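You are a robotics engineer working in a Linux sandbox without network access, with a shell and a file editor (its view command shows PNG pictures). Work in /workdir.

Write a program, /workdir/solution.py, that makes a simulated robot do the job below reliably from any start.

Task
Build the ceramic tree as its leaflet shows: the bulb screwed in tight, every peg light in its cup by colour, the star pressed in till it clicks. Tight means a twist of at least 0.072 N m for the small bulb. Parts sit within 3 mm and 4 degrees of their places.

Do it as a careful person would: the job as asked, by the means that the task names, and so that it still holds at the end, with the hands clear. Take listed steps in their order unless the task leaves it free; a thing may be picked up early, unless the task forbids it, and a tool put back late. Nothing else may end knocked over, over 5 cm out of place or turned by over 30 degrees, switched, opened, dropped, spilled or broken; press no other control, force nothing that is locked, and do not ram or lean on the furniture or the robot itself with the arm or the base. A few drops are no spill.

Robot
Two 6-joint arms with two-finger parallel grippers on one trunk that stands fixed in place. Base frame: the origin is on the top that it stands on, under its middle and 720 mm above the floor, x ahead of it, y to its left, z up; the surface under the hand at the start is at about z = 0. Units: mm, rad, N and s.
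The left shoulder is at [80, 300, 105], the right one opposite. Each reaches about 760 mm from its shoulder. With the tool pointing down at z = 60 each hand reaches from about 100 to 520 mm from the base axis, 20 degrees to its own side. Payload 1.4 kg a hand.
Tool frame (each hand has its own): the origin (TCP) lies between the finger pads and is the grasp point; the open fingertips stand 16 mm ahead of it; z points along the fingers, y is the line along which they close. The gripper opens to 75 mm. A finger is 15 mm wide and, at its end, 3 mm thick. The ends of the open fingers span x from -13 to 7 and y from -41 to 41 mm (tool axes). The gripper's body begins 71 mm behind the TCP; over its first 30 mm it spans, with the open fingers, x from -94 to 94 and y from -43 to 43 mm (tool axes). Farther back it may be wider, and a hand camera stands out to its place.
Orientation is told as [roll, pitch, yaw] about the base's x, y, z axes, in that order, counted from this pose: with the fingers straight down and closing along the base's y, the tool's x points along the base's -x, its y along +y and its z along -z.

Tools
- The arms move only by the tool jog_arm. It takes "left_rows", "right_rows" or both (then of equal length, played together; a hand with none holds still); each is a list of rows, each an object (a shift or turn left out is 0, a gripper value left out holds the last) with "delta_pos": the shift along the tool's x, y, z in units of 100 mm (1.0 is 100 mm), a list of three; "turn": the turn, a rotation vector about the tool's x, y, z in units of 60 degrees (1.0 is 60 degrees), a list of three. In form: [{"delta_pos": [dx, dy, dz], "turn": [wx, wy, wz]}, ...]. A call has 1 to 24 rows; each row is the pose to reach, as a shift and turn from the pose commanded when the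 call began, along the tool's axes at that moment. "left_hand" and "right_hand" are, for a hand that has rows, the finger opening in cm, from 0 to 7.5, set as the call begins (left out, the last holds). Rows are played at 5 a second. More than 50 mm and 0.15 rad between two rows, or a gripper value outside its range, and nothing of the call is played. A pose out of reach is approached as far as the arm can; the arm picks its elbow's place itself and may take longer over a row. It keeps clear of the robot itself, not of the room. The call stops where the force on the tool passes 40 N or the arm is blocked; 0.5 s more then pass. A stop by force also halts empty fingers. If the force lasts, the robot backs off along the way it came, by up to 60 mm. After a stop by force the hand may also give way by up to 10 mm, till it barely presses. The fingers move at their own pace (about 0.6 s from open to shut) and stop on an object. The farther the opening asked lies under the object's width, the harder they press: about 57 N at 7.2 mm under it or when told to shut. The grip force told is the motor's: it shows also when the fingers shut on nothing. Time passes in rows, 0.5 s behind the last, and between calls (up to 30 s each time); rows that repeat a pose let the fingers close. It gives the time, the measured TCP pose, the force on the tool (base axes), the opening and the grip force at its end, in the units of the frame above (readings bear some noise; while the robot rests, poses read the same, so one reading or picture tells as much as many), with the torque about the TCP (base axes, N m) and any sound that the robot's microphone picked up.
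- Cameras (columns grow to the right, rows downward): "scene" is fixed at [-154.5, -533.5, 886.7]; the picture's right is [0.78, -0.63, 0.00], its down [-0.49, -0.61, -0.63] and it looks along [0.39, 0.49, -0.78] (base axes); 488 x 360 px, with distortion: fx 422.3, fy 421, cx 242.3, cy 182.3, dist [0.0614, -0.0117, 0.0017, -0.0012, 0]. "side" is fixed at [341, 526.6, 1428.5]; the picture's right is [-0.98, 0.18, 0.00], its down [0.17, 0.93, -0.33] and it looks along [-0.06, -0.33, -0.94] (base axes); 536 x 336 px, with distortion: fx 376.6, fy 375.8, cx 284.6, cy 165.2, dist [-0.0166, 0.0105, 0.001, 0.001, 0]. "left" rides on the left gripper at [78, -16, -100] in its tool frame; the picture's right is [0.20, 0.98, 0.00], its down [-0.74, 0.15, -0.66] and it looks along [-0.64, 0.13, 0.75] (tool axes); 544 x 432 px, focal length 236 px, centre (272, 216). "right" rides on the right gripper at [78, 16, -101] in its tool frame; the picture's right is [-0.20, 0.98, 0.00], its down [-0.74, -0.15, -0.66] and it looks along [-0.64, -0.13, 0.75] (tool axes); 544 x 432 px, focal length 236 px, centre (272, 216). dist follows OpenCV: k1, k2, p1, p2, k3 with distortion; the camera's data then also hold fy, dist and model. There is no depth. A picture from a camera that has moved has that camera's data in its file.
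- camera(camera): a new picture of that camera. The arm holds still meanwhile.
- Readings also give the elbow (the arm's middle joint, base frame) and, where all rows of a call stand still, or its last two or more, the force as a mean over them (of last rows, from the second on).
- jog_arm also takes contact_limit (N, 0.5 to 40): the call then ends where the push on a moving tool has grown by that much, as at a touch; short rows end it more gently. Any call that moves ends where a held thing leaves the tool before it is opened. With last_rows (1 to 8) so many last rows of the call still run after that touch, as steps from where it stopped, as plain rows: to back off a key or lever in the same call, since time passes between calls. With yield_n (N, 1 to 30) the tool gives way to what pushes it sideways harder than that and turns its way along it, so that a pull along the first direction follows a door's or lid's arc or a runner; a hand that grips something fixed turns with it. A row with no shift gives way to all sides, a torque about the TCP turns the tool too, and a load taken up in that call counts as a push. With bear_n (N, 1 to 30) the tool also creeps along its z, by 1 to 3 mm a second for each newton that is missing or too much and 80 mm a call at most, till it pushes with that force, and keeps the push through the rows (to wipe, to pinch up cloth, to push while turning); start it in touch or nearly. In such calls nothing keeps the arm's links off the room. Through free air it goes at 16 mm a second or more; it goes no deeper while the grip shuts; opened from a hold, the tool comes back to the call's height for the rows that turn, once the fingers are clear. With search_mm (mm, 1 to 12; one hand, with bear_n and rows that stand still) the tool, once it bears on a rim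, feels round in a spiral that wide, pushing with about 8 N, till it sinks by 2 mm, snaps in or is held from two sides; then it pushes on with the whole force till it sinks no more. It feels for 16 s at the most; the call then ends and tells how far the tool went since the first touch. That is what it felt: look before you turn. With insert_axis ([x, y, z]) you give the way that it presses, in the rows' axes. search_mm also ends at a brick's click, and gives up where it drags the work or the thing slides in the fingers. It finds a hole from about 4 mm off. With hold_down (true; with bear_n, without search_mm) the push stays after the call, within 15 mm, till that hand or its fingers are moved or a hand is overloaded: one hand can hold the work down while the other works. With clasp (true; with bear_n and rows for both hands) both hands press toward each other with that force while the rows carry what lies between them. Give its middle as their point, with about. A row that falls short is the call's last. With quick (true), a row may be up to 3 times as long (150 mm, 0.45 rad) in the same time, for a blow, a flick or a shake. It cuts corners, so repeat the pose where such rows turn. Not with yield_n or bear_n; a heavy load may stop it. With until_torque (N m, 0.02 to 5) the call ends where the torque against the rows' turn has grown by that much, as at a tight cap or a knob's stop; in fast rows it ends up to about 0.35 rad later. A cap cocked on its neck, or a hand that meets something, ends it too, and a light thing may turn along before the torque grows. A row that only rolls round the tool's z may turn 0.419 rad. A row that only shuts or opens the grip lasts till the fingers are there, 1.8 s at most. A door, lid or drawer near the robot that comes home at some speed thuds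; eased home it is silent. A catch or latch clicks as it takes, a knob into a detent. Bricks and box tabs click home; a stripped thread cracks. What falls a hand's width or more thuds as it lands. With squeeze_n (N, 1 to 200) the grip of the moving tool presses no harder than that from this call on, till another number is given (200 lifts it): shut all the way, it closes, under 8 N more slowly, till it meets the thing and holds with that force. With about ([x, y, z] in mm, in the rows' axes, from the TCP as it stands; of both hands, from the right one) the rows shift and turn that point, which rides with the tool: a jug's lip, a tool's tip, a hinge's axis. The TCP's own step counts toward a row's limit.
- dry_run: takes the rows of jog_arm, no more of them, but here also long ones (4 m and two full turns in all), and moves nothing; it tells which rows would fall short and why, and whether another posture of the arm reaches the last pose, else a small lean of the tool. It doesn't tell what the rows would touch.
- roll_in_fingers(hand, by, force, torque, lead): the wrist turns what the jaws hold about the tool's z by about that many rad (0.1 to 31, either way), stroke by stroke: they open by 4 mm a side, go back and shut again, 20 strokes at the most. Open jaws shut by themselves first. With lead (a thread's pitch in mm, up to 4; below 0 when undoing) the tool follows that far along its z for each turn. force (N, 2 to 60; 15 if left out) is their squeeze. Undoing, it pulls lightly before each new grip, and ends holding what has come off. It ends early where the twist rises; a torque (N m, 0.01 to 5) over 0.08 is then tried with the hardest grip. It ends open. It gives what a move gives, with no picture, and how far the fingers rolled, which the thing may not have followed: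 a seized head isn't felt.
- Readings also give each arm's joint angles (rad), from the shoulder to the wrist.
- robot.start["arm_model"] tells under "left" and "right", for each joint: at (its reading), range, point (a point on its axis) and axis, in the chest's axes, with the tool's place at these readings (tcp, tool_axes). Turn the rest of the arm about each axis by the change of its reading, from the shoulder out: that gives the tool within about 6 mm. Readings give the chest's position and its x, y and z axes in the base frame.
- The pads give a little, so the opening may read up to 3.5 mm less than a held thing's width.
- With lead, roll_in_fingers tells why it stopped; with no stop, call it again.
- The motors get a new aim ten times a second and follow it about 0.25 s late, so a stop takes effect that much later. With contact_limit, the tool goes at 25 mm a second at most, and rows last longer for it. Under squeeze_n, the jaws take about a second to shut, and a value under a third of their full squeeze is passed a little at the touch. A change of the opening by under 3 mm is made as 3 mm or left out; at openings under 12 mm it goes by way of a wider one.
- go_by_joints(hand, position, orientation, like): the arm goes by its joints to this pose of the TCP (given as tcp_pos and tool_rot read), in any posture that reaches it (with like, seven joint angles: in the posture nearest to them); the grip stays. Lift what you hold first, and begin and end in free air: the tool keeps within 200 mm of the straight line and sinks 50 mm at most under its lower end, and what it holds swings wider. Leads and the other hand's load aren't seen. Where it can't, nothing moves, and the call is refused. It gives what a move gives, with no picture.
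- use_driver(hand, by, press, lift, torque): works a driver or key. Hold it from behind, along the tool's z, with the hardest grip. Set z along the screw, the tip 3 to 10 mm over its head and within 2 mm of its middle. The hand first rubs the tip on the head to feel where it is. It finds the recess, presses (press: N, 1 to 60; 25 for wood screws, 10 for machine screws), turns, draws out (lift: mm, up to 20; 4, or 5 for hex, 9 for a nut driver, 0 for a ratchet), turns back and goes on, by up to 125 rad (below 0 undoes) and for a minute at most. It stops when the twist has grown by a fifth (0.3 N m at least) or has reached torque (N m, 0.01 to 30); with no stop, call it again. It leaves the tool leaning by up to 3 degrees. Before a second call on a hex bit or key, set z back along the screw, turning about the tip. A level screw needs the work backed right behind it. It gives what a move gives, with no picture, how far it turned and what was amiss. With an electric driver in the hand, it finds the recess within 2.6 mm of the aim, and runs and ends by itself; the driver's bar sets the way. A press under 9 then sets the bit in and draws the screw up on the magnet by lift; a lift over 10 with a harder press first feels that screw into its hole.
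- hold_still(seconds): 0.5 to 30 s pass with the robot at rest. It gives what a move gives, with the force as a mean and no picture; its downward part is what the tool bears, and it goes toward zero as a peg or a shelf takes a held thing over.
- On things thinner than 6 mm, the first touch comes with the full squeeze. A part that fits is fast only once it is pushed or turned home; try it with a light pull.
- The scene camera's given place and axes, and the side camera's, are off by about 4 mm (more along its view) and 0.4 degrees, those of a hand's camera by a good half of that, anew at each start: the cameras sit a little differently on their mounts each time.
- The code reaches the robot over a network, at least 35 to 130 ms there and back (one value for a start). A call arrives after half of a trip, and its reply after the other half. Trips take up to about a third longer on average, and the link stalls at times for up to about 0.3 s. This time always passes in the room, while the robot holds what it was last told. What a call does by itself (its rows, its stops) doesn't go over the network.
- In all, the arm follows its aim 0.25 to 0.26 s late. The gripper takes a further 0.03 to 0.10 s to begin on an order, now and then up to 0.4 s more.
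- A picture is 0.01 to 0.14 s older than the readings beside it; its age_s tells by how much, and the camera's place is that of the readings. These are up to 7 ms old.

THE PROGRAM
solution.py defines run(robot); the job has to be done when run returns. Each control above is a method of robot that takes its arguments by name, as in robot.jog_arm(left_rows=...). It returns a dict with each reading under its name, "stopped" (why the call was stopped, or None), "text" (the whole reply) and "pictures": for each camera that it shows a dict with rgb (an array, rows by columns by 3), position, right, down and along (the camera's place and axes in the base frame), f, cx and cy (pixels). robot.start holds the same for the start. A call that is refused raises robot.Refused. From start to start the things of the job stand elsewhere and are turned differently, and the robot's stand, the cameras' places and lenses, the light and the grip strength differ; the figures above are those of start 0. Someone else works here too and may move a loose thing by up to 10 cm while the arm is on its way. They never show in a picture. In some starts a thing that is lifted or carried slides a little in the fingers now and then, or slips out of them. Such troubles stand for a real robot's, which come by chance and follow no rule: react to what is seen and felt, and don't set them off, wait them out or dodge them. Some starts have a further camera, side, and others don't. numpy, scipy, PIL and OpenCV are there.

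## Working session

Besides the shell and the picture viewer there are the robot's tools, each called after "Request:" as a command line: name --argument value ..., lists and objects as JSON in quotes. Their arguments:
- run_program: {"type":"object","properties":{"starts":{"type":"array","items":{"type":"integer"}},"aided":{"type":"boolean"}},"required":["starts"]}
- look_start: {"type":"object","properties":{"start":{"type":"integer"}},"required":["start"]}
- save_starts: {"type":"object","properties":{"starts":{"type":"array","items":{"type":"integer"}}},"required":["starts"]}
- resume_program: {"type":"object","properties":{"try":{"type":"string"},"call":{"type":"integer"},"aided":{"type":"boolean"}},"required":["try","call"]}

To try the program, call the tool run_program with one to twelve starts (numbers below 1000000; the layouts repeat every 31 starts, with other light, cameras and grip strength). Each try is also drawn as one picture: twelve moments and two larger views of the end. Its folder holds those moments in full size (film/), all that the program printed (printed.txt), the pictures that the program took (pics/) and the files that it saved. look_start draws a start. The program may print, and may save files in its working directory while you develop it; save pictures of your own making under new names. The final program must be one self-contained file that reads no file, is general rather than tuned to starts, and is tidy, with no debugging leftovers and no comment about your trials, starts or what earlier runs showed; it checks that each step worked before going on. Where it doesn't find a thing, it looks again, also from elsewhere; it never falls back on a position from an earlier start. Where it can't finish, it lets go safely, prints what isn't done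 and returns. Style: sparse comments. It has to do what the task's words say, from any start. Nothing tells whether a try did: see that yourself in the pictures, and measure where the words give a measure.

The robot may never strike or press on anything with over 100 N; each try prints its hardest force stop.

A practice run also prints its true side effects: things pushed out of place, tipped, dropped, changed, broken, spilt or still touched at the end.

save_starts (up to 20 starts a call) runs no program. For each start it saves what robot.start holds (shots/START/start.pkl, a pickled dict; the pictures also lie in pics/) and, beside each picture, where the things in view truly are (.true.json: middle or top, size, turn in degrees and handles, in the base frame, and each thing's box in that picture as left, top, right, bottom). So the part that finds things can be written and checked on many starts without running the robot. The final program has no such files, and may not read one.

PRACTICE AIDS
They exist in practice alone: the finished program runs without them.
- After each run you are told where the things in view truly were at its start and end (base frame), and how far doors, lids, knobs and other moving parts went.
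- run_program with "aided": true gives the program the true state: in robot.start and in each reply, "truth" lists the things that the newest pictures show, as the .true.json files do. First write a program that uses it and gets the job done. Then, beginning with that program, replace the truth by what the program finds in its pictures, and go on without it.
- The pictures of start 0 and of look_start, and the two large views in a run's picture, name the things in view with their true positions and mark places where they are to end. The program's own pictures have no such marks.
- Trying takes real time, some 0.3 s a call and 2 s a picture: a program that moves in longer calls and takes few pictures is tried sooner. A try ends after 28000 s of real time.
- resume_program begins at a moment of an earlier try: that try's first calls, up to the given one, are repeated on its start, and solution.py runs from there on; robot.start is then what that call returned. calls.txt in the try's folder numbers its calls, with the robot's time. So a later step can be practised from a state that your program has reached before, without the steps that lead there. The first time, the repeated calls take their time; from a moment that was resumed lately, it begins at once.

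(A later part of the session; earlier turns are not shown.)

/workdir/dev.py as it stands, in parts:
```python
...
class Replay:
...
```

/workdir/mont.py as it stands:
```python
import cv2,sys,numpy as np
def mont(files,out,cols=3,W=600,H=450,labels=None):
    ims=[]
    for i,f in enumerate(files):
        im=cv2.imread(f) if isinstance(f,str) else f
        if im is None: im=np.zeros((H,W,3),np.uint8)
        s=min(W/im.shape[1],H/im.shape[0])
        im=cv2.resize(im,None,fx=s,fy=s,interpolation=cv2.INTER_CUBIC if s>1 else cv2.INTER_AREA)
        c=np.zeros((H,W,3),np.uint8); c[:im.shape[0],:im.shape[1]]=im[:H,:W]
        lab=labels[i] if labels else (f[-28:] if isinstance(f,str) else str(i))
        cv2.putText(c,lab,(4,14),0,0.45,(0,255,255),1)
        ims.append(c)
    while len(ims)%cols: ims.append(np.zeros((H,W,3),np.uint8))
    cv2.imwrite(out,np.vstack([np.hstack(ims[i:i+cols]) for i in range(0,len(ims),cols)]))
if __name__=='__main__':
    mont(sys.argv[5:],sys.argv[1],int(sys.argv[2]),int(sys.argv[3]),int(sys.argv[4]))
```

Request:
run_program --starts '[3,9,11,26]' --aided true

```text
start 3: the program ran to its end; ended at 1468 s after 923 calls; force stops 0; side effects: none; picture: runs/016_start3/film.png
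truly, at the start (base frame, mm): large tree tier middle [462.0, 399.0, 43.0], turned 36.0 degrees; red peg light middle [228.0, 506.0, 6.0], turned 28.0 degrees; yellow peg light middle [272.0, -246.0, 29.0], turned -89.0 degrees; red peg light middle [270.0, 295.0, 29.0], turned -90.0 degrees; yellow peg light middle [304.0, -388.0, 27.0], turned -65.0 degrees; red peg light middle [192.0, 166.0, 17.0], turned 159.0 degrees; yellow peg light middle [241.0, -475.0, 27.0], turned -106.0 degrees; medium tree tier middle [399.0, -239.0, 41.0], turned -105.0 degrees; blue peg light middle [270.0, 375.0, 29.0], turned -90.0 degrees; blue peg light middle [270.0, 255.0, 29.0], turned -90.0 degrees; blue peg light middle [273.0, -326.0, 29.0], turned -89.0 degrees; small tree tier middle [439.0, -1.0, 40.0], turned 98.0 degrees; orange peg light middle [270.0, 335.0, 29.0], turned -90.0 degrees; orange peg light middle [273.0, -286.0, 29.0], turned -89.0 degrees; orange peg light middle [304.0, -420.0, 27.0], turned -171.0 degrees; small bulb middle [383.0, -364.0, 21.0], turned -13.0 degrees
truly, at the end (base frame, mm): large tree tier middle [294.0, 88.0, 73.0], turned -30.0 degrees; red peg light middle [221.0, 129.0, 69.0], turned -26.0 degrees; red peg light middle [366.0, 130.0, 69.0], turned -60.0 degrees; yellow peg light middle [293.0, 171.0, 69.0], turned 3.0 degrees; red peg light middle [295.0, 5.0, 69.0], turned -157.0 degrees; yellow peg light middle [367.0, 47.0, 69.0], turned -70.0 degrees; medium tree tier middle [293.0, 87.0, 121.0], turned -60.0 degrees; blue peg light middle [265.0, 138.0, 122.0], turned -170.0 degrees; blue peg light middle [322.0, 37.0, 122.0], turned -40.0 degrees; blue peg light middle [344.0, 116.0, 122.0], turned -78.0 degrees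; blue peg light middle [242.0, 59.0, 122.0], turned -41.0 degrees; small tree tier middle [293.0, 87.0, 169.0], turned 150.0 degrees; orange peg light middle [265.0, 104.0, 174.0], turned -138.0 degrees; orange peg light middle [322.0, 103.0, 174.0], turned -41.0 degrees; orange peg light middle [293.0, 54.0, 174.0], turned -83.0 degrees; yellow star middle [293.0, 87.0, 221.0], turned 91.0 degrees
-0.1 -0.1|-0.3 0.5 0.8] [ 54 127]
   width 11.7
#805 PUT right [305.  86. 191.] built
   #810 held [0.7 -0.3 -0.6|0.9 -0.3 -0.6] [ 60 111]
   host [0.1 0.3 -0.3|-0.0 0.1 0.0] [ 83 185] -91.1
   #813 held [0.0 0.0 -0.2|0.1 -0.1 -0.1] [ 55 105]
   host [0.1 0.2 0.2|0.0 0.0 -0.1] [ 87 208] -91.2
   #817 above [0.1 -0.0 0.3|0.1 0.1 -0.1]
   bear 6 [305.6  81.1 238.2] [2.9, 3.6, 8.1]
   bear 10 [305.3  80.9 237.9] [0.5, 0.3, 9.3]
   SOUND heard snap
   bear 14 [304.6  80.7 236.8] [1.7, 2.1, 15.2]
   bear 18 [304.   80.9 236.8] [-0.5, -0.2, 16.6]
   bear 22 [303.8  80.4 234.9] [-1.7, 0.5, 20.3]
   bear 26 [305.   81.7 231.2] [0.0, 1.7, 25.4]
   bear 30 [304.5  82.  231.3] [-0.8, -0.1, 27.7]
#836 TROUBLE the right arm stopped: stopped in row 4 (right hand): the arm was blocked; the commanded pose is now the measured one
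#837 PUT right [305.  86. 191.] built
   #839 held [0.2 0.0 -0.2|0.4 -0.3 -0.0] [ 53 100]
   host [0.0 0.0 0.0|0.0 0.0 0.0] [  4 208] -91.2
   #848 held [0.5 0.1 -0.3|-0.0 0.4 0.2] [ 51 103]
   host [0.0 0.0 0.0|0.0 0.0 0.0] [  9 214] -91.2
   #855 above [1.2 1.8 1.8|1.2 -0.7 -0.0]
   bear 6 [304.8  81.1 237.8] [3.9, 4.7, 9.9]
   bear 10 [304.8  81.  237.7] [1.3, 1.5, 11.7]
   bear 14 [303.8  80.5 237.6] [-0.4, -0.6, 12.4]
   bear 18 [304.1  80.5 237.5] [-0.8, 0.5, 16.6]
   bear 22 [303.5  80.  235.8] [-0.5, 1.6, 21.7]
   bear 26 [304.   81.5 231.5] [-2.3, -0.8, 22.5]
   bear 30 [303.3  81.8 231.5] [0.1, 1.4, 29.9]
#877 TROUBLE the right arm stopped: stopped in row 4 (right hand): the arm was blocked; the commanded pose is now the measured one
#878 PUT right [305.  86. 191.] built
   #880 held [-0.2 0.0 -0.2|0.3 -0.5 -0.2] [ 50 103]
   host [0.0 0.0 0.0|0.0 0.0 0.0] [  6 204] -91.2
   #889 held [0.1 -0.0 0.0|-0.1 0.3 0.2] [ 57 104]
   host [0.0 0.0 0.0|0.0 0.0 0.0] [  8 211] -91.2
   #896 above [1.1 1.7 0.7|1.2 -0.5 0.0]
   bear 6 [304.4  80.6 238.2] [1.8, 1.2, 5.9]
   bear 10 [304.1  81.  238. ] [0.4, 0.6, 8.6]
   bear 14 [303.4  80.5 237.9] [-0.3, -0.1, 13.3]
   bear 18 [303.5  80.7 237.6] [-4.6, -3.7, 12.0]
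   bear 22 [303.5  79.9 236. ] [-1.1, -0.4, 18.6]
   bear 26 [303.6  81.1 231.9] [0.8, 1.9, 24.0]
   bear 30 [303.5  81.2 231.8] [-0.5, 0.4, 29.6]
   bear 34 [303.4  81.5 232. ] [-0.1, 0.6, 32.9]
   bear 0 [303.5  80.7 237.7] [-0.8, -0.6, 2.3]
   #918 down [2.1 2.8 0.3|2.4 -0.7 -0.9] [-0.8, -0.6, 2.3]
   host [-3.5 -0.6 -0.3|0.0 -0.1 0.4] [ 58 187] -90.8
   #921 check [-0.1 0.2 -1.4|-3.4 0.5 0.8] 0.8864097363083164
calls 923 pics 136 cpu 69

start 9: the program ran to its end; ended at 1527 s after 663 calls; force stops 0; side effects: none; picture: runs/016_start9/film.png
truly, at the start (base frame, mm): large tree tier middle [458.0, 349.0, 43.0], turned 87.0 degrees; red peg light middle [270.0, 415.0, 29.0], turned -90.0 degrees; yellow peg light middle [204.0, -240.0, 6.0], turned 79.0 degrees; red peg light middle [270.0, 295.0, 29.0], turned -90.0 degrees; yellow peg light middle [275.0, -375.0, 29.0], turned -90.0 degrees; red peg light middle [188.0, 140.0, 17.0], turned -147.0 degrees; yellow peg light middle [298.0, -550.0, 6.0], turned -11.0 degrees; medium tree tier middle [410.0, -270.0, 41.0], turned -78.0 degrees; blue peg light middle [270.0, 375.0, 29.0], turned -90.0 degrees; blue peg light middle [300.0, -199.0, 27.0], turned -145.0 degrees; blue peg light middle [159.0, 194.0, 6.0], turned 15.0 degrees; blue peg light middle [275.0, -335.0, 29.0], turned -90.0 degrees; small tree tier middle [438.0, 104.0, 43.0], turned -142.0 degrees; orange peg light middle [270.0, 335.0, 29.0], turned -90.0 degrees; orange peg light middle [304.0, -296.0, 27.0], turned -66.0 degrees; orange peg light middle [315.0, -410.0, 27.0], turned -149.0 degrees
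truly, at the end (base frame, mm): large tree tier middle [458.0, 349.0, 43.0], turned 87.0 degrees; red peg light middle [270.0, 415.0, 29.0], turned -90.0 degrees; yellow peg light middle [204.0, -240.0, 6.0], turned 79.0 degrees; red peg light middle [270.0, 295.0, 29.0], turned -90.0 degrees; yellow peg light middle [275.0, -375.0, 29.0], turned -90.0 degrees; red peg light middle [188.0, 140.0, 17.0], turned -147.0 degrees; yellow peg light middle [298.0, -550.0, 6.0], turned -11.0 degrees; medium tree tier middle [410.0, -270.0, 41.0], turned -78.0 degrees; blue peg light middle [270.0, 375.0, 29.0], turned -90.0 degrees; blue peg light middle [300.0, -199.0, 27.0], turned -145.0 degrees; blue peg light middle [159.0, 194.0, 6.0], turned 15.0 degrees; blue peg light middle [275.0, -335.0, 29.0], turned -90.0 degrees; small tree tier middle [438.0, 104.0, 43.0], turned -142.0 degrees; orange peg light middle [270.0, 335.0, 29.0], turned -90.0 degrees; orange peg light middle [304.0, -296.0, 27.0], turned -66.0 degrees; orange peg light middle [315.0, -410.0, 27.0], turned -149.0 degrees
94713042241035)], 6, np.float64(0.7905604719764012))
   host [0.2 0.1 -0.1|-0.1 0.0 -0.0] [143 194] 0.2
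   screw 520 (np.float64(36.15522258358152), [np.float64(0.08245731289125105), np.float64(0.1079479476712275)], 6, np.float64(0.7431018078020932))
   host [0.2 0.2 0.1|0.0 0.0 -0.0] [147 191] 0.2
   screw 535 (np.float64(37.01103730353524), [np.float64(0.08940419067518655), np.float64(0.0814310937251772)], 6, np.float64(0.7702702702702703))
   host [0.3 0.3 0.1|-0.0 0.0 0.0] [149 197] 0.2
   screw 545 (np.float64(36.85555211141043), [np.float64(0.10846178628467834), np.float64(0.09289520943142948)], 6, np.float64(0.7405838041431262))
   host [-0.3 0.2 -0.1|0.0 -0.0 -0.0] [147 188] 0.2
   screw 556 (np.float64(36.268960218367496), [np.float64(0.10300790628248888), np.float64(0.12652808332391352)], 6, np.float64(0.7835305719921104))
   host [-0.7 -0.7 0.0|-0.0 -0.0 -0.0] [149 195] 0.2
   screw 568 (np.float64(36.481182672385565), [np.float64(0.12854523466939258), np.float64(0.12704974087306642)], 6, np.float64(0.7594876660341556))
   host [0.5 -0.1 0.0|0.0 0.0 -0.0] [140 188] 0.2
   screw 581 (np.float64(36.35791493616234), [np.float64(0.095543339291877), np.float64(0.10480036223038391)], 6, np.float64(0.7874251497005988))
   host [-0.7 0.0 -0.0|-0.0 -0.0 -0.0] [141 189] 0.2
   screw 592 (np.float64(36.38417259989333), [np.float64(0.1531153631987563), np.float64(0.09551188692452195)], 6, np.float64(0.7398009950248756))
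   host [1.0 0.7 0.4|0.0 0.1 0.0] [142 188] 0.2
   screw 608 (np.float64(34.985358206570524), [np.float64(0.09616666282860353), np.float64(0.1044215275546656)], 6, np.float64(0.8017875920084122))
   host [0.1 -0.4 -0.3|-0.0 -0.0 -0.0] [144 194] 0.2
   screw 621 (np.float64(36.32323209647106), [np.float64(0.11079258896169071), np.float64(0.14210658583114322)], 12, np.float64(0.7537860283341475))
   host [-0.2 0.3 0.2|-0.0 -0.1 -0.0] [148 193] 0.2
   screw 632 (np.float64(36.071601622112986), [np.float64(0.08229174040849517), np.float64(0.1458565992018701)], 12, np.float64(0.79826673086182))
   host [0.0 -0.2 -0.3|-0.0 0.0 -0.0] [151 204] 0.1
   screw 648 (np.float64(36.646945673439454), [np.float64(0.11612268164012171), np.float64(0.14050389807552133)], 12, np.float64(0.7410672853828306))
   host [-0.4 -0.5 0.1|0.0 -0.1 -0.0] [146 190] 0.1
   screw 661 (np.float64(35.98706414047477), [np.float64(0.08768849256737772), np.float64(0.10032650875850146)], 12, np.float64(0.794190054160512))
Not done: the bulb is not tight.
calls 663 pics 78 cpu 34

start 11: the program ran to its end; ended at 611 s after 293 calls; force stops 0; side effects: none; picture: runs/016_start11/film.png
truly, at the start (base frame, mm): large tree tier middle [417.0, 467.0, 43.0], turned 71.0 degrees; red peg light middle [270.0, 515.0, 29.0], turned -90.0 degrees; yellow peg light middle [305.0, -178.0, 16.0], turned -101.0 degrees; red peg light middle [270.0, 395.0, 29.0], turned -90.0 degrees; red peg light middle [163.0, 321.0, 6.0], turned -91.0 degrees; yellow peg light middle [290.0, -403.0, 27.0], turned -98.0 degrees; medium tree tier middle [398.0, -200.0, 41.0], turned -77.0 degrees; blue peg light middle [270.0, 475.0, 29.0], turned -90.0 degrees; blue peg light middle [263.0, -146.0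, 29.0], turned -89.0 degrees; blue peg light middle [270.0, 355.0, 29.0], turned -90.0 degrees; blue peg light middle [264.0, -266.0, 29.0], turned -89.0 degrees; small tree tier middle [420.0, 27.0, 33.0], turned -80.0 degrees; orange peg light middle [270.0, 435.0, 29.0], turned -90.0 degrees; orange peg light middle [264.0, -226.0, 29.0], turned -89.0 degrees; orange peg light middle [140.0, -365.0, 6.0], turned -55.0 degrees; small bulb middle [345.0, -341.0, 37.0], turned -89.0 degrees
truly, at the end (base frame, mm): large tree tier middle [295.0, 185.0, 73.0], turned 28.0 degrees; red peg light middle [368.0, 224.0, 69.0], turned -113.0 degrees; yellow peg light middle [305.0, -178.0, 16.0], turned -101.0 degrees; red peg light middle [224.0, 228.0, 69.0], turned -141.0 degrees; red peg light middle [163.0, 321.0, 6.0], turned -91.0 degrees; yellow peg light middle [290.0, -403.0, 27.0], turned -98.0 degrees; medium tree tier middle [398.0, -200.0, 41.0], turned -77.0 degrees; blue peg light middle [270.0, 475.0, 29.0], turned -90.0 degrees; blue peg light middle [270.0, 355.0, 29.0], turned -90.0 degrees; small tree tier middle [420.0, 27.0, 33.0], turned -80.0 degrees; orange peg light middle [270.0, 435.0, 29.0], turned -90.0 degrees; orange peg light middle [140.0, -365.0, 6.0], turned -55.0 degrees; small bulb middle [295.0, 187.0, 68.0], turned -20.0 degrees; yellow star middle [425.0, -340.0, 43.0], turned -89.0 degrees; tree work board middle [355.0, 345.0, 11.0], turned -90.0 degrees; tree parts board middle [364.0, -270.0, 13.0], turned -89.0 degrees
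0.0 -0.0 -0.0] [165 346]
   #213 held [0.0 0.0 0.0|0.1 -0.1 -0.0] [165 346]
   #220 above [0.9 0.3 0.2|0.1 -0.0 0.0]
   #230 down [-0.6 0.4 -0.5|0.2 -0.1 0.0] [-1.9, -1.0, -3.8]
   #233 check [0.3 -0.4 -0.3|1.3 -0.1 -1.7] None
#233 STRAIGHT [-0.3 0.4 0.3|-1.3 0.1 1.7]
#233 TAKE left redl(273,392,28 S) az 20 tilt 0.0
   #243 held [-0.2 -0.1 -0.2|-0.1 -0.8 0.0] [31 42]
   width 11.2
#243 PUT left [225. 227.  53.] built
   #246 held [0.2 0.1 -0.1|-0.7 1.0 0.0] [39 44]
   host [-0.4 -1.2 -0.3|0.1 -0.0 -0.2] [110 170] -92.7
   #249 held [0.4 0.2 0.4|0.5 -2.3 0.0] [25 43]
   host [0.0 0.2 0.2|-0.0 0.1 0.1] [106 156] -92.6
   #251 above [-0.2 -0.0 0.0|0.6 1.2 -0.1]
   #259 down [0.0 -0.3 -0.0|-0.3 -0.5 -0.3] [-0.3, -0.7, 0.0]
   host [0.0 0.1 -0.2|0.1 -0.0 0.1] [ 95 204] -92.5
   #262 check [-0.1 -0.1 1.0|-0.5 0.6 0.2] 0.8692098092643051
#262 TAKE left redl(275,512,28 S) az 50 tilt -7.5
   #271 held [-0.8 -0.3 -0.2|-0.1 -1.1 0.0] [37 51]
   width 11.2
#271 PUT left [370. 220.  52.] built
   #273 held [-0.0 0.0 -0.1|0.0 0.3 -0.0] [41 50]
   host [0.5 0.6 0.1|-0.3 0.1 0.1] [101 287] -92.4
   #276 held [-0.1 -0.0 0.1|-0.2 -0.3 0.0] [43 50]
   host [-0.1 0.0 0.1|0.3 -0.1 0.1] [110 318] -92.3
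   #283 above [-0.6 -0.0 0.1|-0.7 0.2 -0.2]
   #289 down [-0.2 0.0 -1.4|-0.8 -0.9 0.5] [-2.0, 0.4, -0.4]
   host [-0.2 -0.9 -0.2|-0.1 0.1 -0.2] [ 84 277] -92.5
   #292 check [0.1 0.2 -0.8|-0.4 -0.4 0.6] 0.8376470588235294
#292 TROUBLE no grip brings the red peg light to its place
#292 TROUBLE no grip brings the red peg light to its place
#292 TROUBLE no grip brings the red peg light to its place
#292 TROUBLE no grip brings the red peg light to its place
#292 TROUBLE no grip brings the red peg light to its place
#292 TROUBLE no grip brings the red peg light to its place
#292 TROUBLE no grip brings the red peg light to its place
#292 TROUBLE no grip brings the red peg light to its place
#292 TROUBLE no grip brings the red peg light to its place
#292 TROUBLE no grip brings the red peg light to its place
#292 TROUBLE no grip brings the red peg light to its place
#292 TROUBLE no grip brings the red peg light to its place
#292 TROUBLE no grip brings the red peg light to its place
#292 TROUBLE no grip brings the red peg light to its place
#292 TROUBLE no grip brings the red peg light to its place
#292 TROUBLE no grip brings the red peg light to its place
#292 TROUBLE no grip brings the red peg light to its place
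Not done: the red peg light is not in its place.
calls 293 pics 53 cpu 143

start 26: the program ran to its end; ended at 649 s after 315 calls; force stops 0; side effects: none; picture: runs/016_start26/film.png
truly, at the start (base frame, mm): large tree tier middle [384.0, 405.0, 43.0], turned 162.0 degrees; red peg light middle [239.0, 444.0, 27.0], turned -93.0 degrees; yellow peg light middle [197.0, -237.0, 27.0], turned -22.0 degrees; red peg light middle [257.0, 306.0, 16.0], turned -89.0 degrees; yellow peg light middle [243.0, -356.0, 27.0], turned 64.0 degrees; yellow peg light middle [308.0, -501.0, 17.0], turned -37.0 degrees; medium tree tier middle [396.0, -277.0, 41.0], turned 173.0 degrees; blue peg light middle [220.0, 375.0, 29.0], turned -90.0 degrees; blue peg light middle [225.0, -215.0, 29.0], turned -90.0 degrees; blue peg light middle [268.0, -325.0, 16.0], turned 100.0 degrees; small tree tier middle [370.0, 53.0, 43.0], turned 84.0 degrees; orange peg light middle [220.0, 335.0, 29.0], turned -90.0 degrees; orange peg light middle [264.0, -293.0, 16.0], turned 87.0 degrees; orange peg light middle [255.0, -418.0, 27.0], turned 45.0 degrees; small bulb middle [352.0, -392.0, 21.0], turned -91.0 degrees; yellow star middle [385.0, -410.0, 43.0], turned -90.0 degrees
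truly, at the end (base frame, mm): large tree tier middle [244.0, 86.0, 73.0], turned 90.0 degrees; red peg light middle [244.0, 3.0, 69.0], turned 126.0 degrees; yellow peg light middle [197.0, -237.0, 27.0], turned -22.0 degrees; red peg light middle [172.0, 128.0, 69.0], turned -36.0 degrees; yellow peg light middle [243.0, -356.0, 27.0], turned 64.0 degrees; red peg light middle [257.0, 161.0, 27.0], turned 37.0 degrees; yellow peg light middle [308.0, -501.0, 17.0], turned -37.0 degrees; medium tree tier middle [396.0, -277.0, 41.0], turned 173.0 degrees; blue peg light middle [220.0, 375.0, 29.0], turned -90.0 degrees; blue peg light middle [225.0, -215.0, 29.0], turned -90.0 degrees; blue peg light middle [181.0, 234.0, 27.0], turned -12.0 degrees; blue peg light middle [268.0, -325.0, 16.0], turned 100.0 degrees; small tree tier middle [370.0, 53.0, 43.0], turned 84.0 degrees; orange peg light middle [220.0, 335.0, 29.0], turned -90.0 degrees; orange peg light middle [264.0, -293.0, 16.0], turned 87.0 degrees; orange peg light middle [255.0, -418.0, 27.0], turned 45.0 degrees
[148 328]
   #234 held [0.0 0.0 -0.0|0.0 -0.0 0.0] [149 329]
   #241 above [0.2 -0.3 0.8|-0.1 -0.3 -0.0]
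   #251 down [0.1 -0.5 -0.5|-0.5 -0.6 -0.2] [-1.2, 0.7, -2.3]
   #254 check [0.1 -0.3 -0.4|1.1 -0.4 -0.0] None
#254 STRAIGHT [-0.1 0.3 0.4|-1.1 0.4 0.0]
#254 TAKE left redl(229,443,26 T2) az 50 tilt -7.5
   #263 held [-0.4 -0.4 -0.2|-0.1 0.5 -0.0] [38 46]
   width 11.2
#263 PUT left [233.   0.  53.] built
   #266 held [-0.1 -0.0 0.1|0.0 0.1 -0.0] [41 45]
   host [-0.1 0.0 -0.1|0.3 -0.7 0.4] [123 276] -90.0
   #269 held [-0.0 -0.0 0.0|0.2 -0.1 -0.0] [39 45]
   host [-0.7 -0.1 0.1|0.0 0.0 -0.1] [106 319] -90.1
   #273 above [-0.1 -0.2 -0.2|0.0 -0.9 0.4]
   #283 down [0.3 -0.2 0.2|-0.9 -0.9 0.1] [1.7, -0.2, 0.1]
   host [0.4 -0.1 -0.2|0.0 -0.0 -0.2] [112 285] -90.3
   #286 check [0.0 -0.2 -0.6|-0.2 0.4 -0.5] 0.8004750593824228
#286 TAKE left redl(246,304,16 T90) az 270 tilt -67.5
   #296 held [-0.1 -0.5 -0.1|-0.0 0.3 0.2] [55 69]
   width 11.5
#296 PUT left [160. 126.  52.] built
   #299 held [-0.0 -0.1 -0.1|0.0 -0.1 0.0] [41 69]
   host [1.5 -1.1 0.6|-0.2 0.3 0.0] [ 73 310] -90.3
   #303 held [-0.2 0.1 0.4|-0.1 0.7 0.3] [50 67]
   host [-0.2 -0.0 0.4|-0.1 -0.1 0.4] [ 53 300] -89.9
   #304 above [0.1 0.3 0.2|-0.5 -0.8 -0.0]
   #310 down [-0.0 0.2 -0.2|-1.4 -0.0 -0.9] [3.4, 2.0, 0.0]
   host [-0.2 -1.0 -0.4|-0.1 0.0 -0.2] [ 80 305] -90.1
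   #313 check [-0.2 -0.2 0.5|-0.6 -1.9 0.0] 0.8214285714285714
#313 TROUBLE no grip brings the red peg light to its place
#313 TROUBLE no grip brings the red peg light to its place
#313 TROUBLE no grip brings the red peg light to its place
#313 TROUBLE no grip brings the red peg light to its place
#313 TROUBLE no grip brings the red peg light to its place
#313 TROUBLE no grip brings the red peg light to its place
#313 TROUBLE no grip brings the red peg light to its place
#313 TROUBLE no grip brings the red peg light to its place
#313 TROUBLE no grip brings the red peg light to its place
#313 TROUBLE no grip brings the red peg light to its place
#313 TROUBLE no grip brings the red peg light to its place
#313 TROUBLE no grip brings the red peg light to its place
#313 TROUBLE no grip brings the red peg light to its place
#313 TROUBLE no grip brings the red peg light to its place
#313 TROUBLE no grip brings the red peg light to its place
#313 TROUBLE no grip brings the red peg light to its place
#313 TROUBLE no grip brings the red peg light to its place
Not done: the red peg light is not in its place.
calls 315 pics 58 cpu 190
```

```bash
cd /workdir; cut -c1-150 runs/016_start3/printed.txt | grep -v -E "held|host|width" | head -120
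```

```text
survey 52 18 lart(474,397,43 T1) medt(405,-243,41 T0) smat(447,-4,40 T9) stas(440,-401,42 S) bulb(388,-367,21 T92) redl(281,294,28 S) redl(201,165,16 
#52 TAKE right bulb(388,-367,21 T92) az 90 tilt 67.5
#63 PUT right [304.  86.  51.] built
   #75 above [0.3 0.8 0.5|0.1 -0.0 0.1]
   #81 down [-0.1 -0.3 -0.5|-0.3 -0.5 0.2] [-0.7, -0.1, 0.2]
   #84 check [-0.3 -0.0 1.7|0.1 0.0 -0.5] 0.7804363124560169
   screw 101 (np.float64(40.08951233261078), [np.float64(0.056452621570756145), np.float64(0.040939846126824)], 6, np.float64(0.8371750858263854))
   screw 110 (np.float64(38.54215079703583), [np.float64(0.021849724108827795), np.float64(0.05536737502811695)], 6, np.float64(0.8424657534246576))
   screw 120 (np.float64(37.04597745579077), [np.float64(0.015003787895039589), np.float64(0.040748527474405716)], 6, np.float64(0.846))
   screw 130 (np.float64(35.80948502004205), [np.float64(0.03357459366180093), np.float64(0.0927301525711588)], 6, np.float64(0.8630556974961676))
   screw 140 (np.float64(34.481036550643594), [np.float64(0.05091572887685608), np.float64(0.07920581227996992)], 6, np.float64(0.8621031746031746))
   screw 149 (np.float64(33.0850230381575), [np.float64(0.06215975163069265), np.float64(0.16668929787600595)], 12, np.float64(0.8679050567595459))
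   screw 159 (np.float64(33.146095326766144), [np.float64(0.2146253800777001), np.float64(0.22734909179726426)], 16, np.float64(0.867))
#160 TAKE left lart(474,397,43 T1) az 350 tilt -15.0
#174 PUT left [304.  85.  40.] built
   #193 above [1.3 -1.1 2.0|-0.8 -0.2 0.3]
   #202 down [-0.2 -0.2 -1.4|-0.5 0.2 0.1] [-1.6, 1.8, -2.1]
   #205 check [1.8 -1.0 -0.5|1.5 -0.5 2.2] None
#205 STRAIGHT [-1.8 1.0 0.5|-1.5 0.5 -2.2]
   #226 check [-0.7 0.4 -0.5|1.5 -0.5 -0.3] None
#226 TAKE left redl(281,294,28 S) az 0 tilt -15.0
#240 PUT left [376. 127.  52.] built
   #249 above [0.2 0.2 0.9|-0.5 -0.1 0.1]
   #257 down [-0.2 -0.4 0.2|-1.2 -0.9 -0.4] [3.3, -2.2, 1.8]
   #260 check [0.1 0.1 -0.7|0.4 0.8 0.2] 0.8285123966942148
#260 TAKE right redl(201,165,16 T4) az 60 tilt -15.0
#272 PUT right [302.   3.  52.] built
   #281 above [-0.0 -0.2 -1.0|0.1 -0.1 0.2]
   #290 down [0.1 0.4 -1.9|1.0 -0.8 -0.1] [-1.2, -1.1, 0.2]
   #293 check [-0.4 0.0 2.9|3.0 0.2 -0.1] 0.8786008230452675
#293 TAKE left redl(240,506,6 T92) az 270 tilt -67.5
#307 PUT left [231. 129.  53.] built
   #316 above [0.1 -0.3 1.0|-0.3 0.4 -0.1]
   #323 down [-0.3 -0.0 -0.8|-0.6 -0.2 -1.0] [3.6, 4.2, -0.3]
   #326 check [-0.1 -0.3 0.3|-1.1 -0.4 -0.6] 0.8393719806763285
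#326 TAKE right yell(278,-248,29 S) az 10 tilt -7.5
#337 PUT right [230.  44.  52.] built
   #344 above [-0.0 0.0 -0.9|-0.3 0.1 -0.2]
   #351 down [-0.1 -0.2 0.2|0.5 -0.2 0.5] [1.8, 2.8, 0.7]
   #354 check [-0.2 0.2 1.5|0.0 -0.7 0.1] 0.8827751196172249
#354 TAKE right yell(245,-478,27 T1) az 320 tilt -22.5
#363 PUT right [375.  44.  53.] built
   #375 above [0.2 0.3 2.1|0.2 0.1 0.3]
   #386 down [0.4 0.3 -0.1|0.8 -0.3 -0.1] [1.0, 1.4, 0.8]
   #389 check [-0.0 -0.2 1.5|-1.1 -3.3 0.1] 0.9031657355679702
#389 TAKE right yell(308,-391,27 T2) az 0 tilt -30.0
#398 PUT right [301. 170.  53.] built
   #408 above [0.1 0.1 0.1|-0.2 -0.4 0.2]
   #418 down [-0.2 0.6 -1.1|0.2 -0.7 0.1] [1.1, 2.8, 1.2]
   #421 check [-0.1 -0.1 -0.1|0.2 -0.6 -0.1] 0.9009584664536742
#421 STRAIGHT [1.8 -0.0 -0.6|-1.1 0.7 0.0]
#421 TAKE right medt(405,-243,41 T0) az 300 tilt -30.0
#430 PUT right [304.  86.  90.] built
   #454 above [0.0 1.3 -0.1|0.4 -0.1 -0.2]
   #464 down [1.4 1.8 -0.2|0.6 -0.4 0.1] [0.7, 1.3, 0.3]
   #467 check [-0.2 0.1 -0.2|1.2 -0.4 -0.1] 0.6871886120996441
#467 STRAIGHT [0.2 -0.1 0.2|-1.2 0.4 0.1]
#467 TAKE left blul(281,374,28 S) az 20 tilt -15.0
#484 PUT left [275. 137. 106.] built
   #490 above [0.1 -0.0 -0.2|-1.0 -0.5 -0.2]
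   #498 down [0.1 -0.4 -0.5|-1.1 -0.5 0.2] [-1.2, 1.2, -1.1]
   #501 check [-0.1 -0.1 2.8|-2.8 -1.1 0.6] 0.8771929824561403
#501 TAKE right blul(279,-328,29 S) az 340 tilt -22.5
#511 PUT right [253.  57. 105.] built
   #523 above [0.5 0.0 -0.1|-1.1 1.5 0.3]
   #531 down [-0.4 -0.2 -1.2|0.2 0.6 0.2] [-1.2, -0.2, -0.7]
   #534 check [-0.2 0.1 1.6|0.4 -2.3 -0.2] 0.9230769230769231
#534 TAKE left blul(278,-208,29 S) az 270 tilt -30.0
#546 PUT left [333.  35. 106.] built
   #553 above [0.3 -0.1 -0.2|-0.2 0.3 0.2]
   #561 down [0.0 0.2 0.1|-1.2 -0.5 -0.2] [-2.6, 2.0, -1.2]
   #564 check [0.3 0.0 -0.8|-0.5 0.3 0.4] 0.9007352941176471
#564 TAKE left blul(280,254,28 S) az 350 tilt -22.5
#574 PUT left [355. 115. 106.] built
   #586 above [0.6 -0.2 -0.6|-0.8 -0.4 -0.0]
   #595 down [-0.2 0.1 -0.6|-1.0 -0.6 -0.2] [1.9, -1.6, 1.8]
   #598 check [0.2 0.0 -0.4|0.5 -0.8 0.3] 0.8127490039840638
#598 STRAIGHT [0.1 -1.0 0.6|-1.2 0.6 0.3]
#598 TAKE left smat(447,-4,40 T9) az 190 tilt -30.0
#608 PUT left [304.  87. 136.] built
   #627 above [0.6 -0.3 1.2|-0.9 -0.2 0.2]
   #636 down [0.4 -0.1 -0.1|-0.8 -0.5 -0.1] [-0.9, 0.7, -1.7]
   #639 check [-0.3 0.2 -0.4|1.4 -0.6 -0.8] 0.6171967020023557
#639 STRAIGHT [0.3 -0.2 0.4|-1.4 0.6 0.8]
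#639 TAKE left oral(281,334,28 S) az 20 tilt -30.0
#649 PUT left [275. 105. 158.] built
   #661 above [-0.5 -0.0 0.5|0.3 0.3 0.3]
   #667 down [-0.1 0.4 0.1|-0.5 -0.6 -0.0] [0.8, -1.2, 0.6]
#670 TROUBLE the orange peg light does not sit right [0.1 0.0 3.3|-2.1 -6.0 -0.2] 0.8387096774193549
#670 TAKE right oral(308,-423,26 T0) az 0 tilt -30.0
#682 PUT right [303.  54. 158.] built
   #694 above [0.1 0.6 -0.3|-1.3 0.5 0.0]
   #700 down [0.9 -0.2 0.2|-0.1 -0.4 0.0] [0.1, 0.6, 0.9]
   #703 check [-0.2 -0.2 1.2|1.3 -0.5 -0.4] 0.8380634390651085
#703 TAKE left oral(273,105,177 T6) az 60 tilt -30.0
#715 PUT left [275. 104. 158.] built
   #722 above [0.3 0.2 -0.6|-0.5 -0.2 -0.5]
#733 TROUBLE the orange peg light did not go in
#733 PUT left [276. 105. 158.] built
   #745 above [0.3 0.7 -0.0|-0.9 -0.9 0.0]
   #758 down [0.5 -0.1 -2.5|-0.6 -0.3 -0.1] [-1.6, 2.4, -1.5]
   #761 check [0.0 0.3 1.3|-0.6 -1.2 0.1] 0.8338509316770186
#761 TAKE right oral(278,-288,29 S) az 340 tilt -37.5
#771 PUT right [335. 103. 158.] built
   #782 above [0.0 -0.1 -0.4|0.1 -0.2 -0.2]
   #791 down [-0.1 0.1 0.7|0.8 -0.5 0.0] [-1.0, -1.1, -0.7]
   #794 check [0.0 0.0 0.0|0.0 0.0 0.0] None
#794 STRAIGHT [-0.5 1.3 -0.3|-1.4 0.7 0.6]
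#794 TAKE right stas(440,-401,42 S) az 180 tilt -45.0
#805 PUT right [305.  86. 191.] built
   #817 above [0.1 -0.0 0.3|0.1 0.1 -0.1]
   bear 6 [305.6  81.1 238.2] [2.9, 3.6, 8.1]
   bear 10 [305.3  80.9 237.9] [0.5, 0.3, 9.3]
   SOUND heard snap
   bear 14 [304.6  80.7 236.8] [1.7, 2.1, 15.2]
   bear 18 [304.   80.9 236.8] [-0.5, -0.2, 16.6]
   bear 22 [303.8  80.4 234.9] [-1.7, 0.5, 20.3]
   bear 26 [305.   81.7 231.2] [0.0, 1.7, 25.4]
   bear 30 [304.5  82.  231.3] [-0.8, -0.1, 27.7]
#836 TROUBLE the right arm stopped: stopped in row 4 (right hand): the arm was blocked; the commanded pose is now the measured one
```

View /workdir/runs/016_start3/film.png

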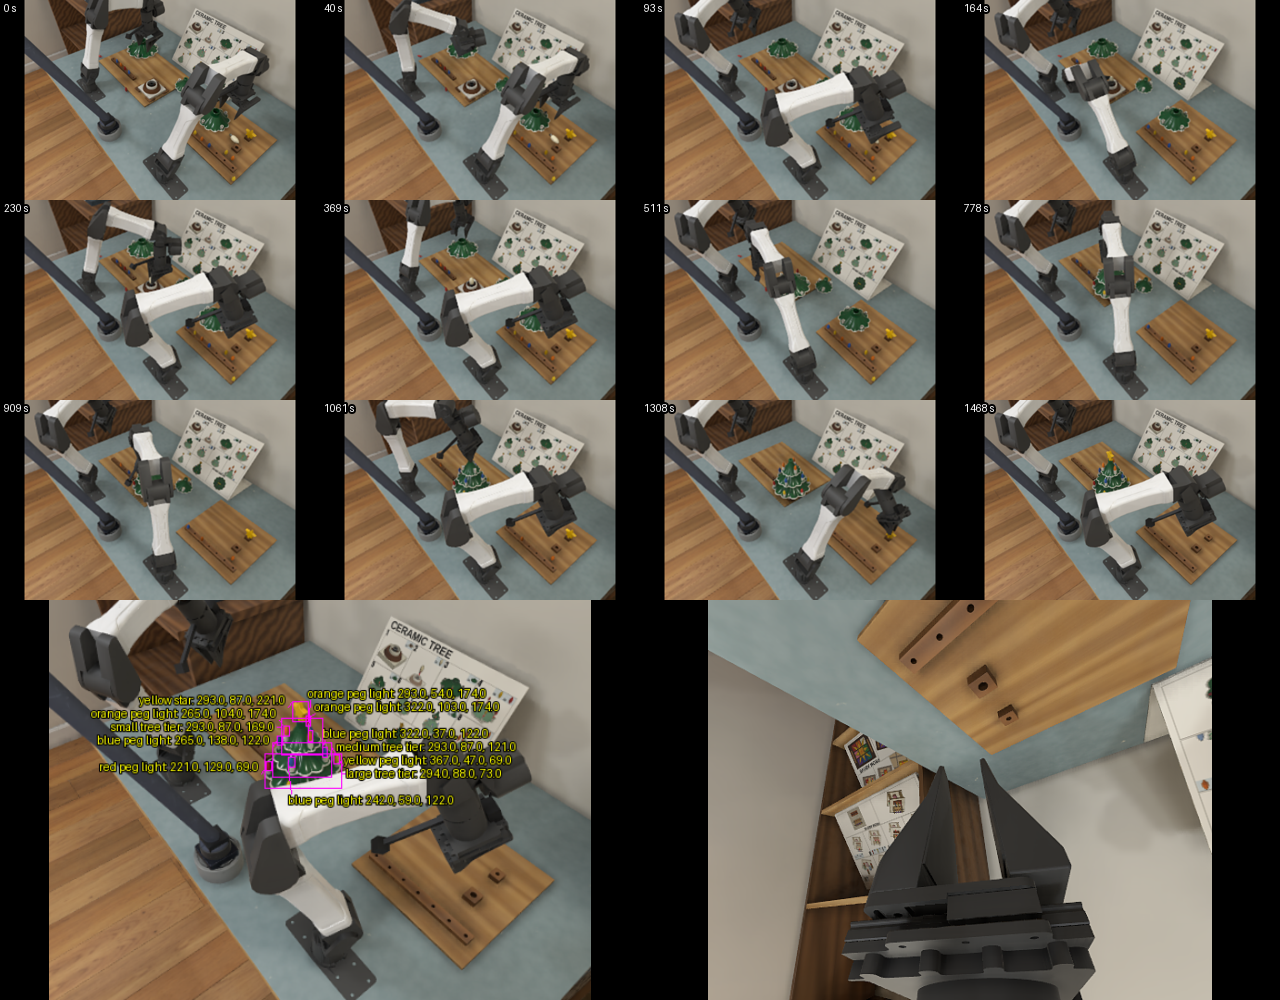

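```bash
cd /workdir && cat > t22.py <<'E'
from dev import *
d=sys.argv[1];names=sys.argv[2].split(',');lo,hi=(int(x) for x in sys.argv[3:5])
R=Replay(d);last={}
for i,(n,k,o) in enumerate(R.log):
    if isinstance(o,str) or not lo<=i<=hi: continue
    for t in o.get('truth') or []:
        if any(x in t['name'] for x in names):
            s=(tuple(t['centre']),t['tilt'],t['yaw'])
            key=t['name']
            if s not in last.setdefault(key,[]): print(i+1,t['name'],*s);last[key].append(s)
E
python3 t22.py runs/016_start3 tier,stand,star 0 2000 | head -70; python3 t22.py runs/016_start9 bulb,stand 0 2000; head -c 1500 runs/016_start9/printed.txt; grep screw runs/016_start9/printed.txt | sed 's/np.float64//g' | awk '{printf "%s %.1f %.2f %.2f %s | ", $2, substr($3,3), substr($4,3), substr($5,2), $6}'
```

```text
1 large tree tier (462.0, 399.0, 43.0) 0 36.0
1 medium tree tier (399.0, -239.0, 41.0) 0 -105.0
1 small tree tier (439.0, -1.0, 40.0) 9 98.0
173 large tree tier (459.0, 398.0, 69.0) 1 39.0
175 large tree tier (404.0, 211.0, 159.0) 7 4.0
176 large tree tier (291.0, 86.0, 137.0) 2 -30.0
178 large tree tier (292.0, 89.0, 127.0) 1 -30.0
179 large tree tier (293.0, 88.0, 129.0) 1 -30.0
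183 large tree tier (294.0, 88.0, 129.0) 1 -30.0
191 large tree tier (294.0, 89.0, 129.0) 1 -30.0
194 large tree tier (292.0, 88.0, 77.0) 6 -28.0
195 large tree tier (293.0, 88.0, 76.0) 6 -28.0
198 large tree tier (294.0, 89.0, 76.0) 6 -28.0
199 large tree tier (294.0, 88.0, 76.0) 6 -27.0
202 large tree tier (295.0, 87.0, 75.0) 3 -28.0
203 large tree tier (296.0, 86.0, 73.0) 0 -28.0
214 large tree tier (295.0, 88.0, 74.0) 1 -30.0
215 large tree tier (294.0, 88.0, 74.0) 1 -29.0
221 large tree tier (294.0, 89.0, 74.0) 1 -30.0
222 large tree tier (294.0, 88.0, 74.0) 1 -30.0
224 large tree tier (294.0, 88.0, 73.0) 0 -30.0
385 large tree tier (294.0, 88.0, 73.0) 1 -30.0
387 large tree tier (294.0, 88.0, 73.0) 0 -29.0
429 medium tree tier (395.0, -240.0, 65.0) 1 -105.0
431 medium tree tier (386.0, -76.0, 172.0) 6 -83.0
432 medium tree tier (294.0, 88.0, 147.0) 2 -60.0
434 medium tree tier (295.0, 89.0, 133.0) 2 -60.0
436 medium tree tier (295.0, 89.0, 133.0) 2 -59.0
437 medium tree tier (295.0, 89.0, 135.0) 2 -60.0
440 medium tree tier (295.0, 89.0, 136.0) 2 -60.0
443 medium tree tier (294.0, 87.0, 137.0) 2 -60.0
444 medium tree tier (295.0, 89.0, 138.0) 2 -60.0
446 medium tree tier (296.0, 90.0, 141.0) 1 -60.0
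448 medium tree tier (296.0, 90.0, 141.0) 2 -60.0
449 medium tree tier (296.0, 89.0, 141.0) 2 -60.0
450 medium tree tier (296.0, 89.0, 140.0) 2 -60.0
451 medium tree tier (295.0, 89.0, 140.0) 2 -60.0
455 medium tree tier (295.0, 89.0, 121.0) 1 -60.0
459 medium tree tier (295.0, 89.0, 122.0) 1 -60.0
465 medium tree tier (295.0, 89.0, 121.0) 0 -60.0
531 medium tree tier (295.0, 88.0, 121.0) 0 -60.0
561 medium tree tier (295.0, 88.0, 121.0) 1 -61.0
562 medium tree tier (295.0, 89.0, 121.0) 0 -61.0
595 medium tree tier (294.0, 89.0, 121.0) 0 -60.0
607 small tree tier (437.0, 0.0, 68.0) 9 98.0
609 small tree tier (341.0, 59.0, 266.0) 11 124.0
610 small tree tier (294.0, 89.0, 196.0) 1 150.0
612 small tree tier (293.0, 90.0, 186.0) 2 150.0
613 small tree tier (294.0, 89.0, 187.0) 1 150.0
614 small tree tier (295.0, 89.0, 187.0) 1 150.0
615 small tree tier (295.0, 90.0, 187.0) 1 150.0
628 small tree tier (293.0, 90.0, 170.0) 1 149.0
629 small tree tier (294.0, 90.0, 171.0) 1 149.0
630 small tree tier (294.0, 90.0, 171.0) 1 150.0
632 small tree tier (295.0, 90.0, 171.0) 1 149.0
636 small tree tier (295.0, 89.0, 169.0) 1 149.0
637 small tree tier (295.0, 89.0, 169.0) 0 149.0
662 small tree tier (295.0, 89.0, 169.0) 0 150.0
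751 small tree tier (296.0, 89.0, 169.0) 0 149.0
752 small tree tier (296.0, 88.0, 169.0) 0 149.0
791 small tree tier (297.0, 89.0, 169.0) 0 149.0
822 small tree tier (295.0, 90.0, 169.0) 0 149.0
825 small tree tier (296.0, 90.0, 169.0) 1 149.0
826 small tree tier (296.0, 90.0, 169.0) 0 149.0
837 small tree tier (293.0, 86.0, 189.0) 2 149.0
838 small tree tier (295.0, 87.0, 189.0) 2 149.0
840 small tree tier (295.0, 87.0, 175.0) 2 149.0
841 medium tree tier (294.0, 88.0, 121.0) 0 -61.0
841 small tree tier (294.0, 87.0, 179.0) 2 149.0
842 small tree tier (294.0, 87.0, 180.0) 2 149.0
survey 52 18 lart(453,354,43 T0) medt(409,-266,41 T0) smat(435,108,43 T0) stas(434,-406,42 S) bulb(408,-475,21 T86) redl(265,299,28 S) redl(264,419,28 S) redl(184,143,16 T1) yell(274,-372,29 S) yell(297,-548,6 T87) yell(202,-237,7 T88) blul(154,196,6 T90) blul(298,-196,27 T1) blul(265,379,28 S) blul(274,-332,29 S) oral(314,-407,27 T0) oral(265,339,28 S) oral(302,-293,27 T0)
#52 TAKE right bulb(408,-475,21 T86) az 80 tilt 45.0
   #62 held [0.3 0.3 0.3|0.1 -0.4 0.2] [18 70]
   width 20.6
#62 PUT right [291.  91.  51.] built
   #66 held [-0.1 -0.1 -0.5|0.0 -2.5 0.0] [41 62]
   host [0.6 -0.8 0.2|-0.0 0.0 0.0] [ 93 127] 0.3
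   #68 held [0.0 -0.0 0.0|-0.1 -0.6 -0.0] [35 63]
   host [0.7 -0.4 -0.1|-0.0 0.0 -0.0] [ 89 118] 0.3
   #75 above [0.4 -0.1 0.3|1.0 1.0 0.0]
   #79 down [0.1 0.2 0.3|1.0 0.3 -0.2] [-2.2, -1.2, -0.6]
   host [0.3 -0.6 -0.2|-0.0 -0.0 -0.0] [119 135] 0.3
   #82 check [0.1 -0.3 -1.8|-1.8 2.4 -0.3] 0.6382252559726962
   host [0.0 -0.6 -0.1|-0.2 0.1 -0.0] [151 195] 0.3
   screw 100 (np.float64(38.41967824272597), [np.float64(0.03203472732149434), np.float64(0.051763059080782714)], 6, np.float64(0.7356200527704485))
   host [0.0 0.1 0.1|-0.1 0.1 -0.0] [146 192] 0.3
   screw 110 (np.float64(38.10716420143875), [np.float64(0.04171331097534314), np.float64(0.07318462203955933)], 6, np.float64(0.7609030271934325))
   host [-0.5 -0.4 -0.1|-0.1 0.1 -0.0] [149 190] 0.3
   screw 120 (np.float64(38.82784667109572), [np.float64(0.026161973190638975), np.float64(0.078881066153100 38.4 0.03 0.05 6, | 110 38.1 0.04 0.07 6, | 120 38.8 0.03 0.08 6, | 131 37.9 0.03 0.04 6, | 146 38.0 0.10 0.05 6, | 159 37.4 0.06 0.04 6, | 169 36.9 0.04 0.04 6, | 179 36.0 0.04 0.12 6, | 188 35.4 0.06 0.07 6, | 199 35.6 0.03 0.05 6, | 209 36.1 0.05 0.07 6, | 219 35.6 0.06 0.02 6, | 231 34.9 0.07 0.05 6, | 241 35.0 0.05 0.09 12, | 251 35.6 0.07 0.03 16, | 264 35.5 0.03 0.08 16, | 284 35.7 0.06 0.04 6, | 300 34.5 0.07 0.05 6, | 312 35.2 0.08 0.02 12, | 323 36.2 0.07 0.04 16, | 334 35.2 0.04 0.06 16, | 345 35.0 0.04 0.08 16, | 354 34.5 0.10 0.06 16, | 364 34.6 0.08 0.01 16, | 375 36.3 0.08 0.13 16, | 386 34.6 0.06 0.07 16, | 396 36.3 0.08 0.09 16, | 412 35.8 0.08 0.05 16, | 423 35.3 0.05 0.07 16, | 434 36.2 0.06 0.09 16, | 444 36.6 0.08 0.08 16, | 454 35.0 0.07 0.06 16, | 472 35.6 0.08 0.06 6, | 484 35.1 0.06 0.07 6, | 494 35.9 0.09 0.08 6, | 510 36.3 0.08 0.12 6, | 520 36.2 0.08 0.11 6, | 535 37.0 0.09 0.08 6, |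 545 36.9 0.11 0.09 6, | 556 36.3 0.10 0.13 6, | 568 36.5 0.13 0.13 6, | 581 36.4 0.10 0.10 6, | 592 36.4 0.15 0.10 6, | 608 35.0 0.10 0.10 6, | 621 36.3 0.11 0.14 12, | 632 36.1 0.08 0.15 12, | 648 36.6 0.12 0.14 12, | 661 36.0 0.09 0.10 12, | 
```

```bash
cd /workdir && for s in 11 26; do grep -v -E "held|host|width|TROUBLE" runs/016_start$s/printed.txt | sed 's/np.float64//g' | cut -c1-520 | head -24; done
```

```text
survey 52 18 lart(422,462,43 T0) medt(393,-206,41 T0) smat(419,21,33 T0) stas(417,-346,42 S) bulb(337,-346,37 S) redl(273,392,28 S) redl(275,512,28 S) redl(166,320,6 T90) yell(258,-310,29 S) yell(282,-408,27 T1) yell(300,-182,17 T90) blul(258,-270,29 S) blul(258,-150,29 S) blul(275,472,28 S) blul(273,352,28 S) oral(258,-230,29 S) oral(274,432,28 S) oral(134,-366,6 T92)
#52 TAKE right bulb(337,-346,37 S) az 0 tilt -30.0
#63 PUT right [295. 184.  51.] built
#66 PUT right [295. 184.  51.] built
   #76 above [0.1 0.1 -0.2|0.2 -0.3 -0.1]
#88 PUT right [295. 184.  51.] built
   #101 above [0.6 -0.1 1.8|0.7 0.4 -0.1]
   #114 down [-0.7 0.7 -0.5|0.9 0.4 0.2] [-3.5, -5.1, -3.1]
   #117 check [-0.1 -0.3 1.9|2.5 -1.4 -0.7] 0.8591864103710326
   screw 135 ((39.91932053125996), [(0.06392432389703301), (0.05602547084712972)], 6, (0.8575727181544633))
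   screw 145 ((38.569896154408816), [(0.07367310109847425), (0.10244280112247539)], 6, (0.849824208940231))
   screw 156 ((36.8797061053196), [(0.09159742016511825), (0.12895488368758645)], 6, (0.8787245164662834))
   screw 167 ((35.925869941619396), [(0.06614349317933296), (0.13235634123645257)], 6, (0.8869610935856993))
   screw 177 ((34.32502888562197), [(0.06750502058617214), (0.15295238872201633)], 6, (0.885202738283307))
   screw 186 ((33.32767301517571), [(0.07018808280290424), (0.215962980149087)], 12, (0.8834450747808148))
   screw 196 ((33.36811776265657), [(0.3348759710578811), (0.31653752065460283)], 16, (0.8871983210912907))
#197 TAKE left lart(422,462,43 T0) az 10 tilt -15.0
#206 PUT left [296. 182.  40.] built
   #220 above [0.9 0.3 0.2|0.1 -0.0 0.0]
   #230 down [-0.6 0.4 -0.5|0.2 -0.1 0.0] [-1.9, -1.0, -3.8]
   #233 check [0.3 -0.4 -0.3|1.3 -0.1 -1.7] None
#233 STRAIGHT [-0.3 0.4 0.3|-1.3 0.1 1.7]
#233 TAKE left redl(273,392,28 S) az 20 tilt 0.0
#243 PUT left [225. 227.  53.] built
survey 52 18 lart(375,403,43 T0) medt(383,-280,41 T0) smat(359,50,43 T0) stas(371,-413,42 S) bulb(338,-395,21 T90) redl(246,304,16 T90) redl(247,159,27 T2) redl(229,443,26 T2) yell(184,-239,27 T1) yell(229,-359,27 T3) yell(294,-504,17 T3) blul(212,-218,28 S) blul(255,-328,16 T91) blul(210,373,29 S) blul(170,233,26 T3) oral(241,-421,27 T1) oral(210,333,29 S) oral(251,-296,16 T88)
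#52 TAKE right bulb(338,-395,21 T90) az 90 tilt 45.0
#55 TAKE right bulb(290,-366,20 T92) az 90 tilt 45.0
#69 PUT right [233.  85.  51.] built
   #84 above [-0.5 -0.1 -0.2|-0.1 -0.0 -0.1]
   #93 down [0.2 0.4 0.6|0.2 -0.3 -0.7] [-0.9, -0.5, -0.5]
#96 TAKE right bulb(235,84,80 T1) az 60 tilt -22.5
#100 TAKE left bulb(231,82,78 T2) az 300 tilt 0.0
#113 PUT left [233.  85.  51.] built
   #117 above [0.2 0.2 1.1|-0.1 -0.3 -0.0]
   #128 down [0.5 -0.2 -0.2|-1.0 -1.2 0.4] [-1.9, 1.0, -0.9]
   #131 check [-0.7 0.1 2.8|-0.0 -0.5 0.3] 0.7180109157064888
   screw 145 ((40.09192605414747), [(0.03245045840084522), (0.031056140025269574)], 6, (0.8135593220338984))
   screw 155 ((38.64953268607489), [(0.008005053518145618), (0.05547506332343133)], 6, (0.8313924050632912))
   screw 166 ((37.20125816314922), [(0.0023087998966969496), (0.0759894952784812)], 6, (0.8186250609458801))
   screw 176 ((35.76715945051518), [(0.06012436854837516), (0.061114391463501505)], 6, (0.8043478260869565))
   screw 186 ((34.52480206675854), [(0.039984718558693705), (0.05965666182493834)], 6, (0.8100531657805703))
   screw 196 ((33.37158248123968), [(0.018556512068604272), (0.1058274807421955)], 6, (0.8070678127984718))
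   screw 207 ((33.25199307169834), [(0.13199933320092164), (0.1462609120391689)], 12, (0.8055028462998103))
   screw 218 ((33.07138680203005), [(0.19267416802588427), (0.24315745876873907)], 16, (0.7995121951219513))
#219 TAKE left lart(375,403,43 T0) az 340 tilt -15.0
#228 PUT left [233.  84.  40.] built
   #241 above [0.2 -0.3 0.8|-0.1 -0.3 -0.0]
   #251 down [0.1 -0.5 -0.5|-0.5 -0.6 -0.2] [-1.2, 0.7, -2.3]
```

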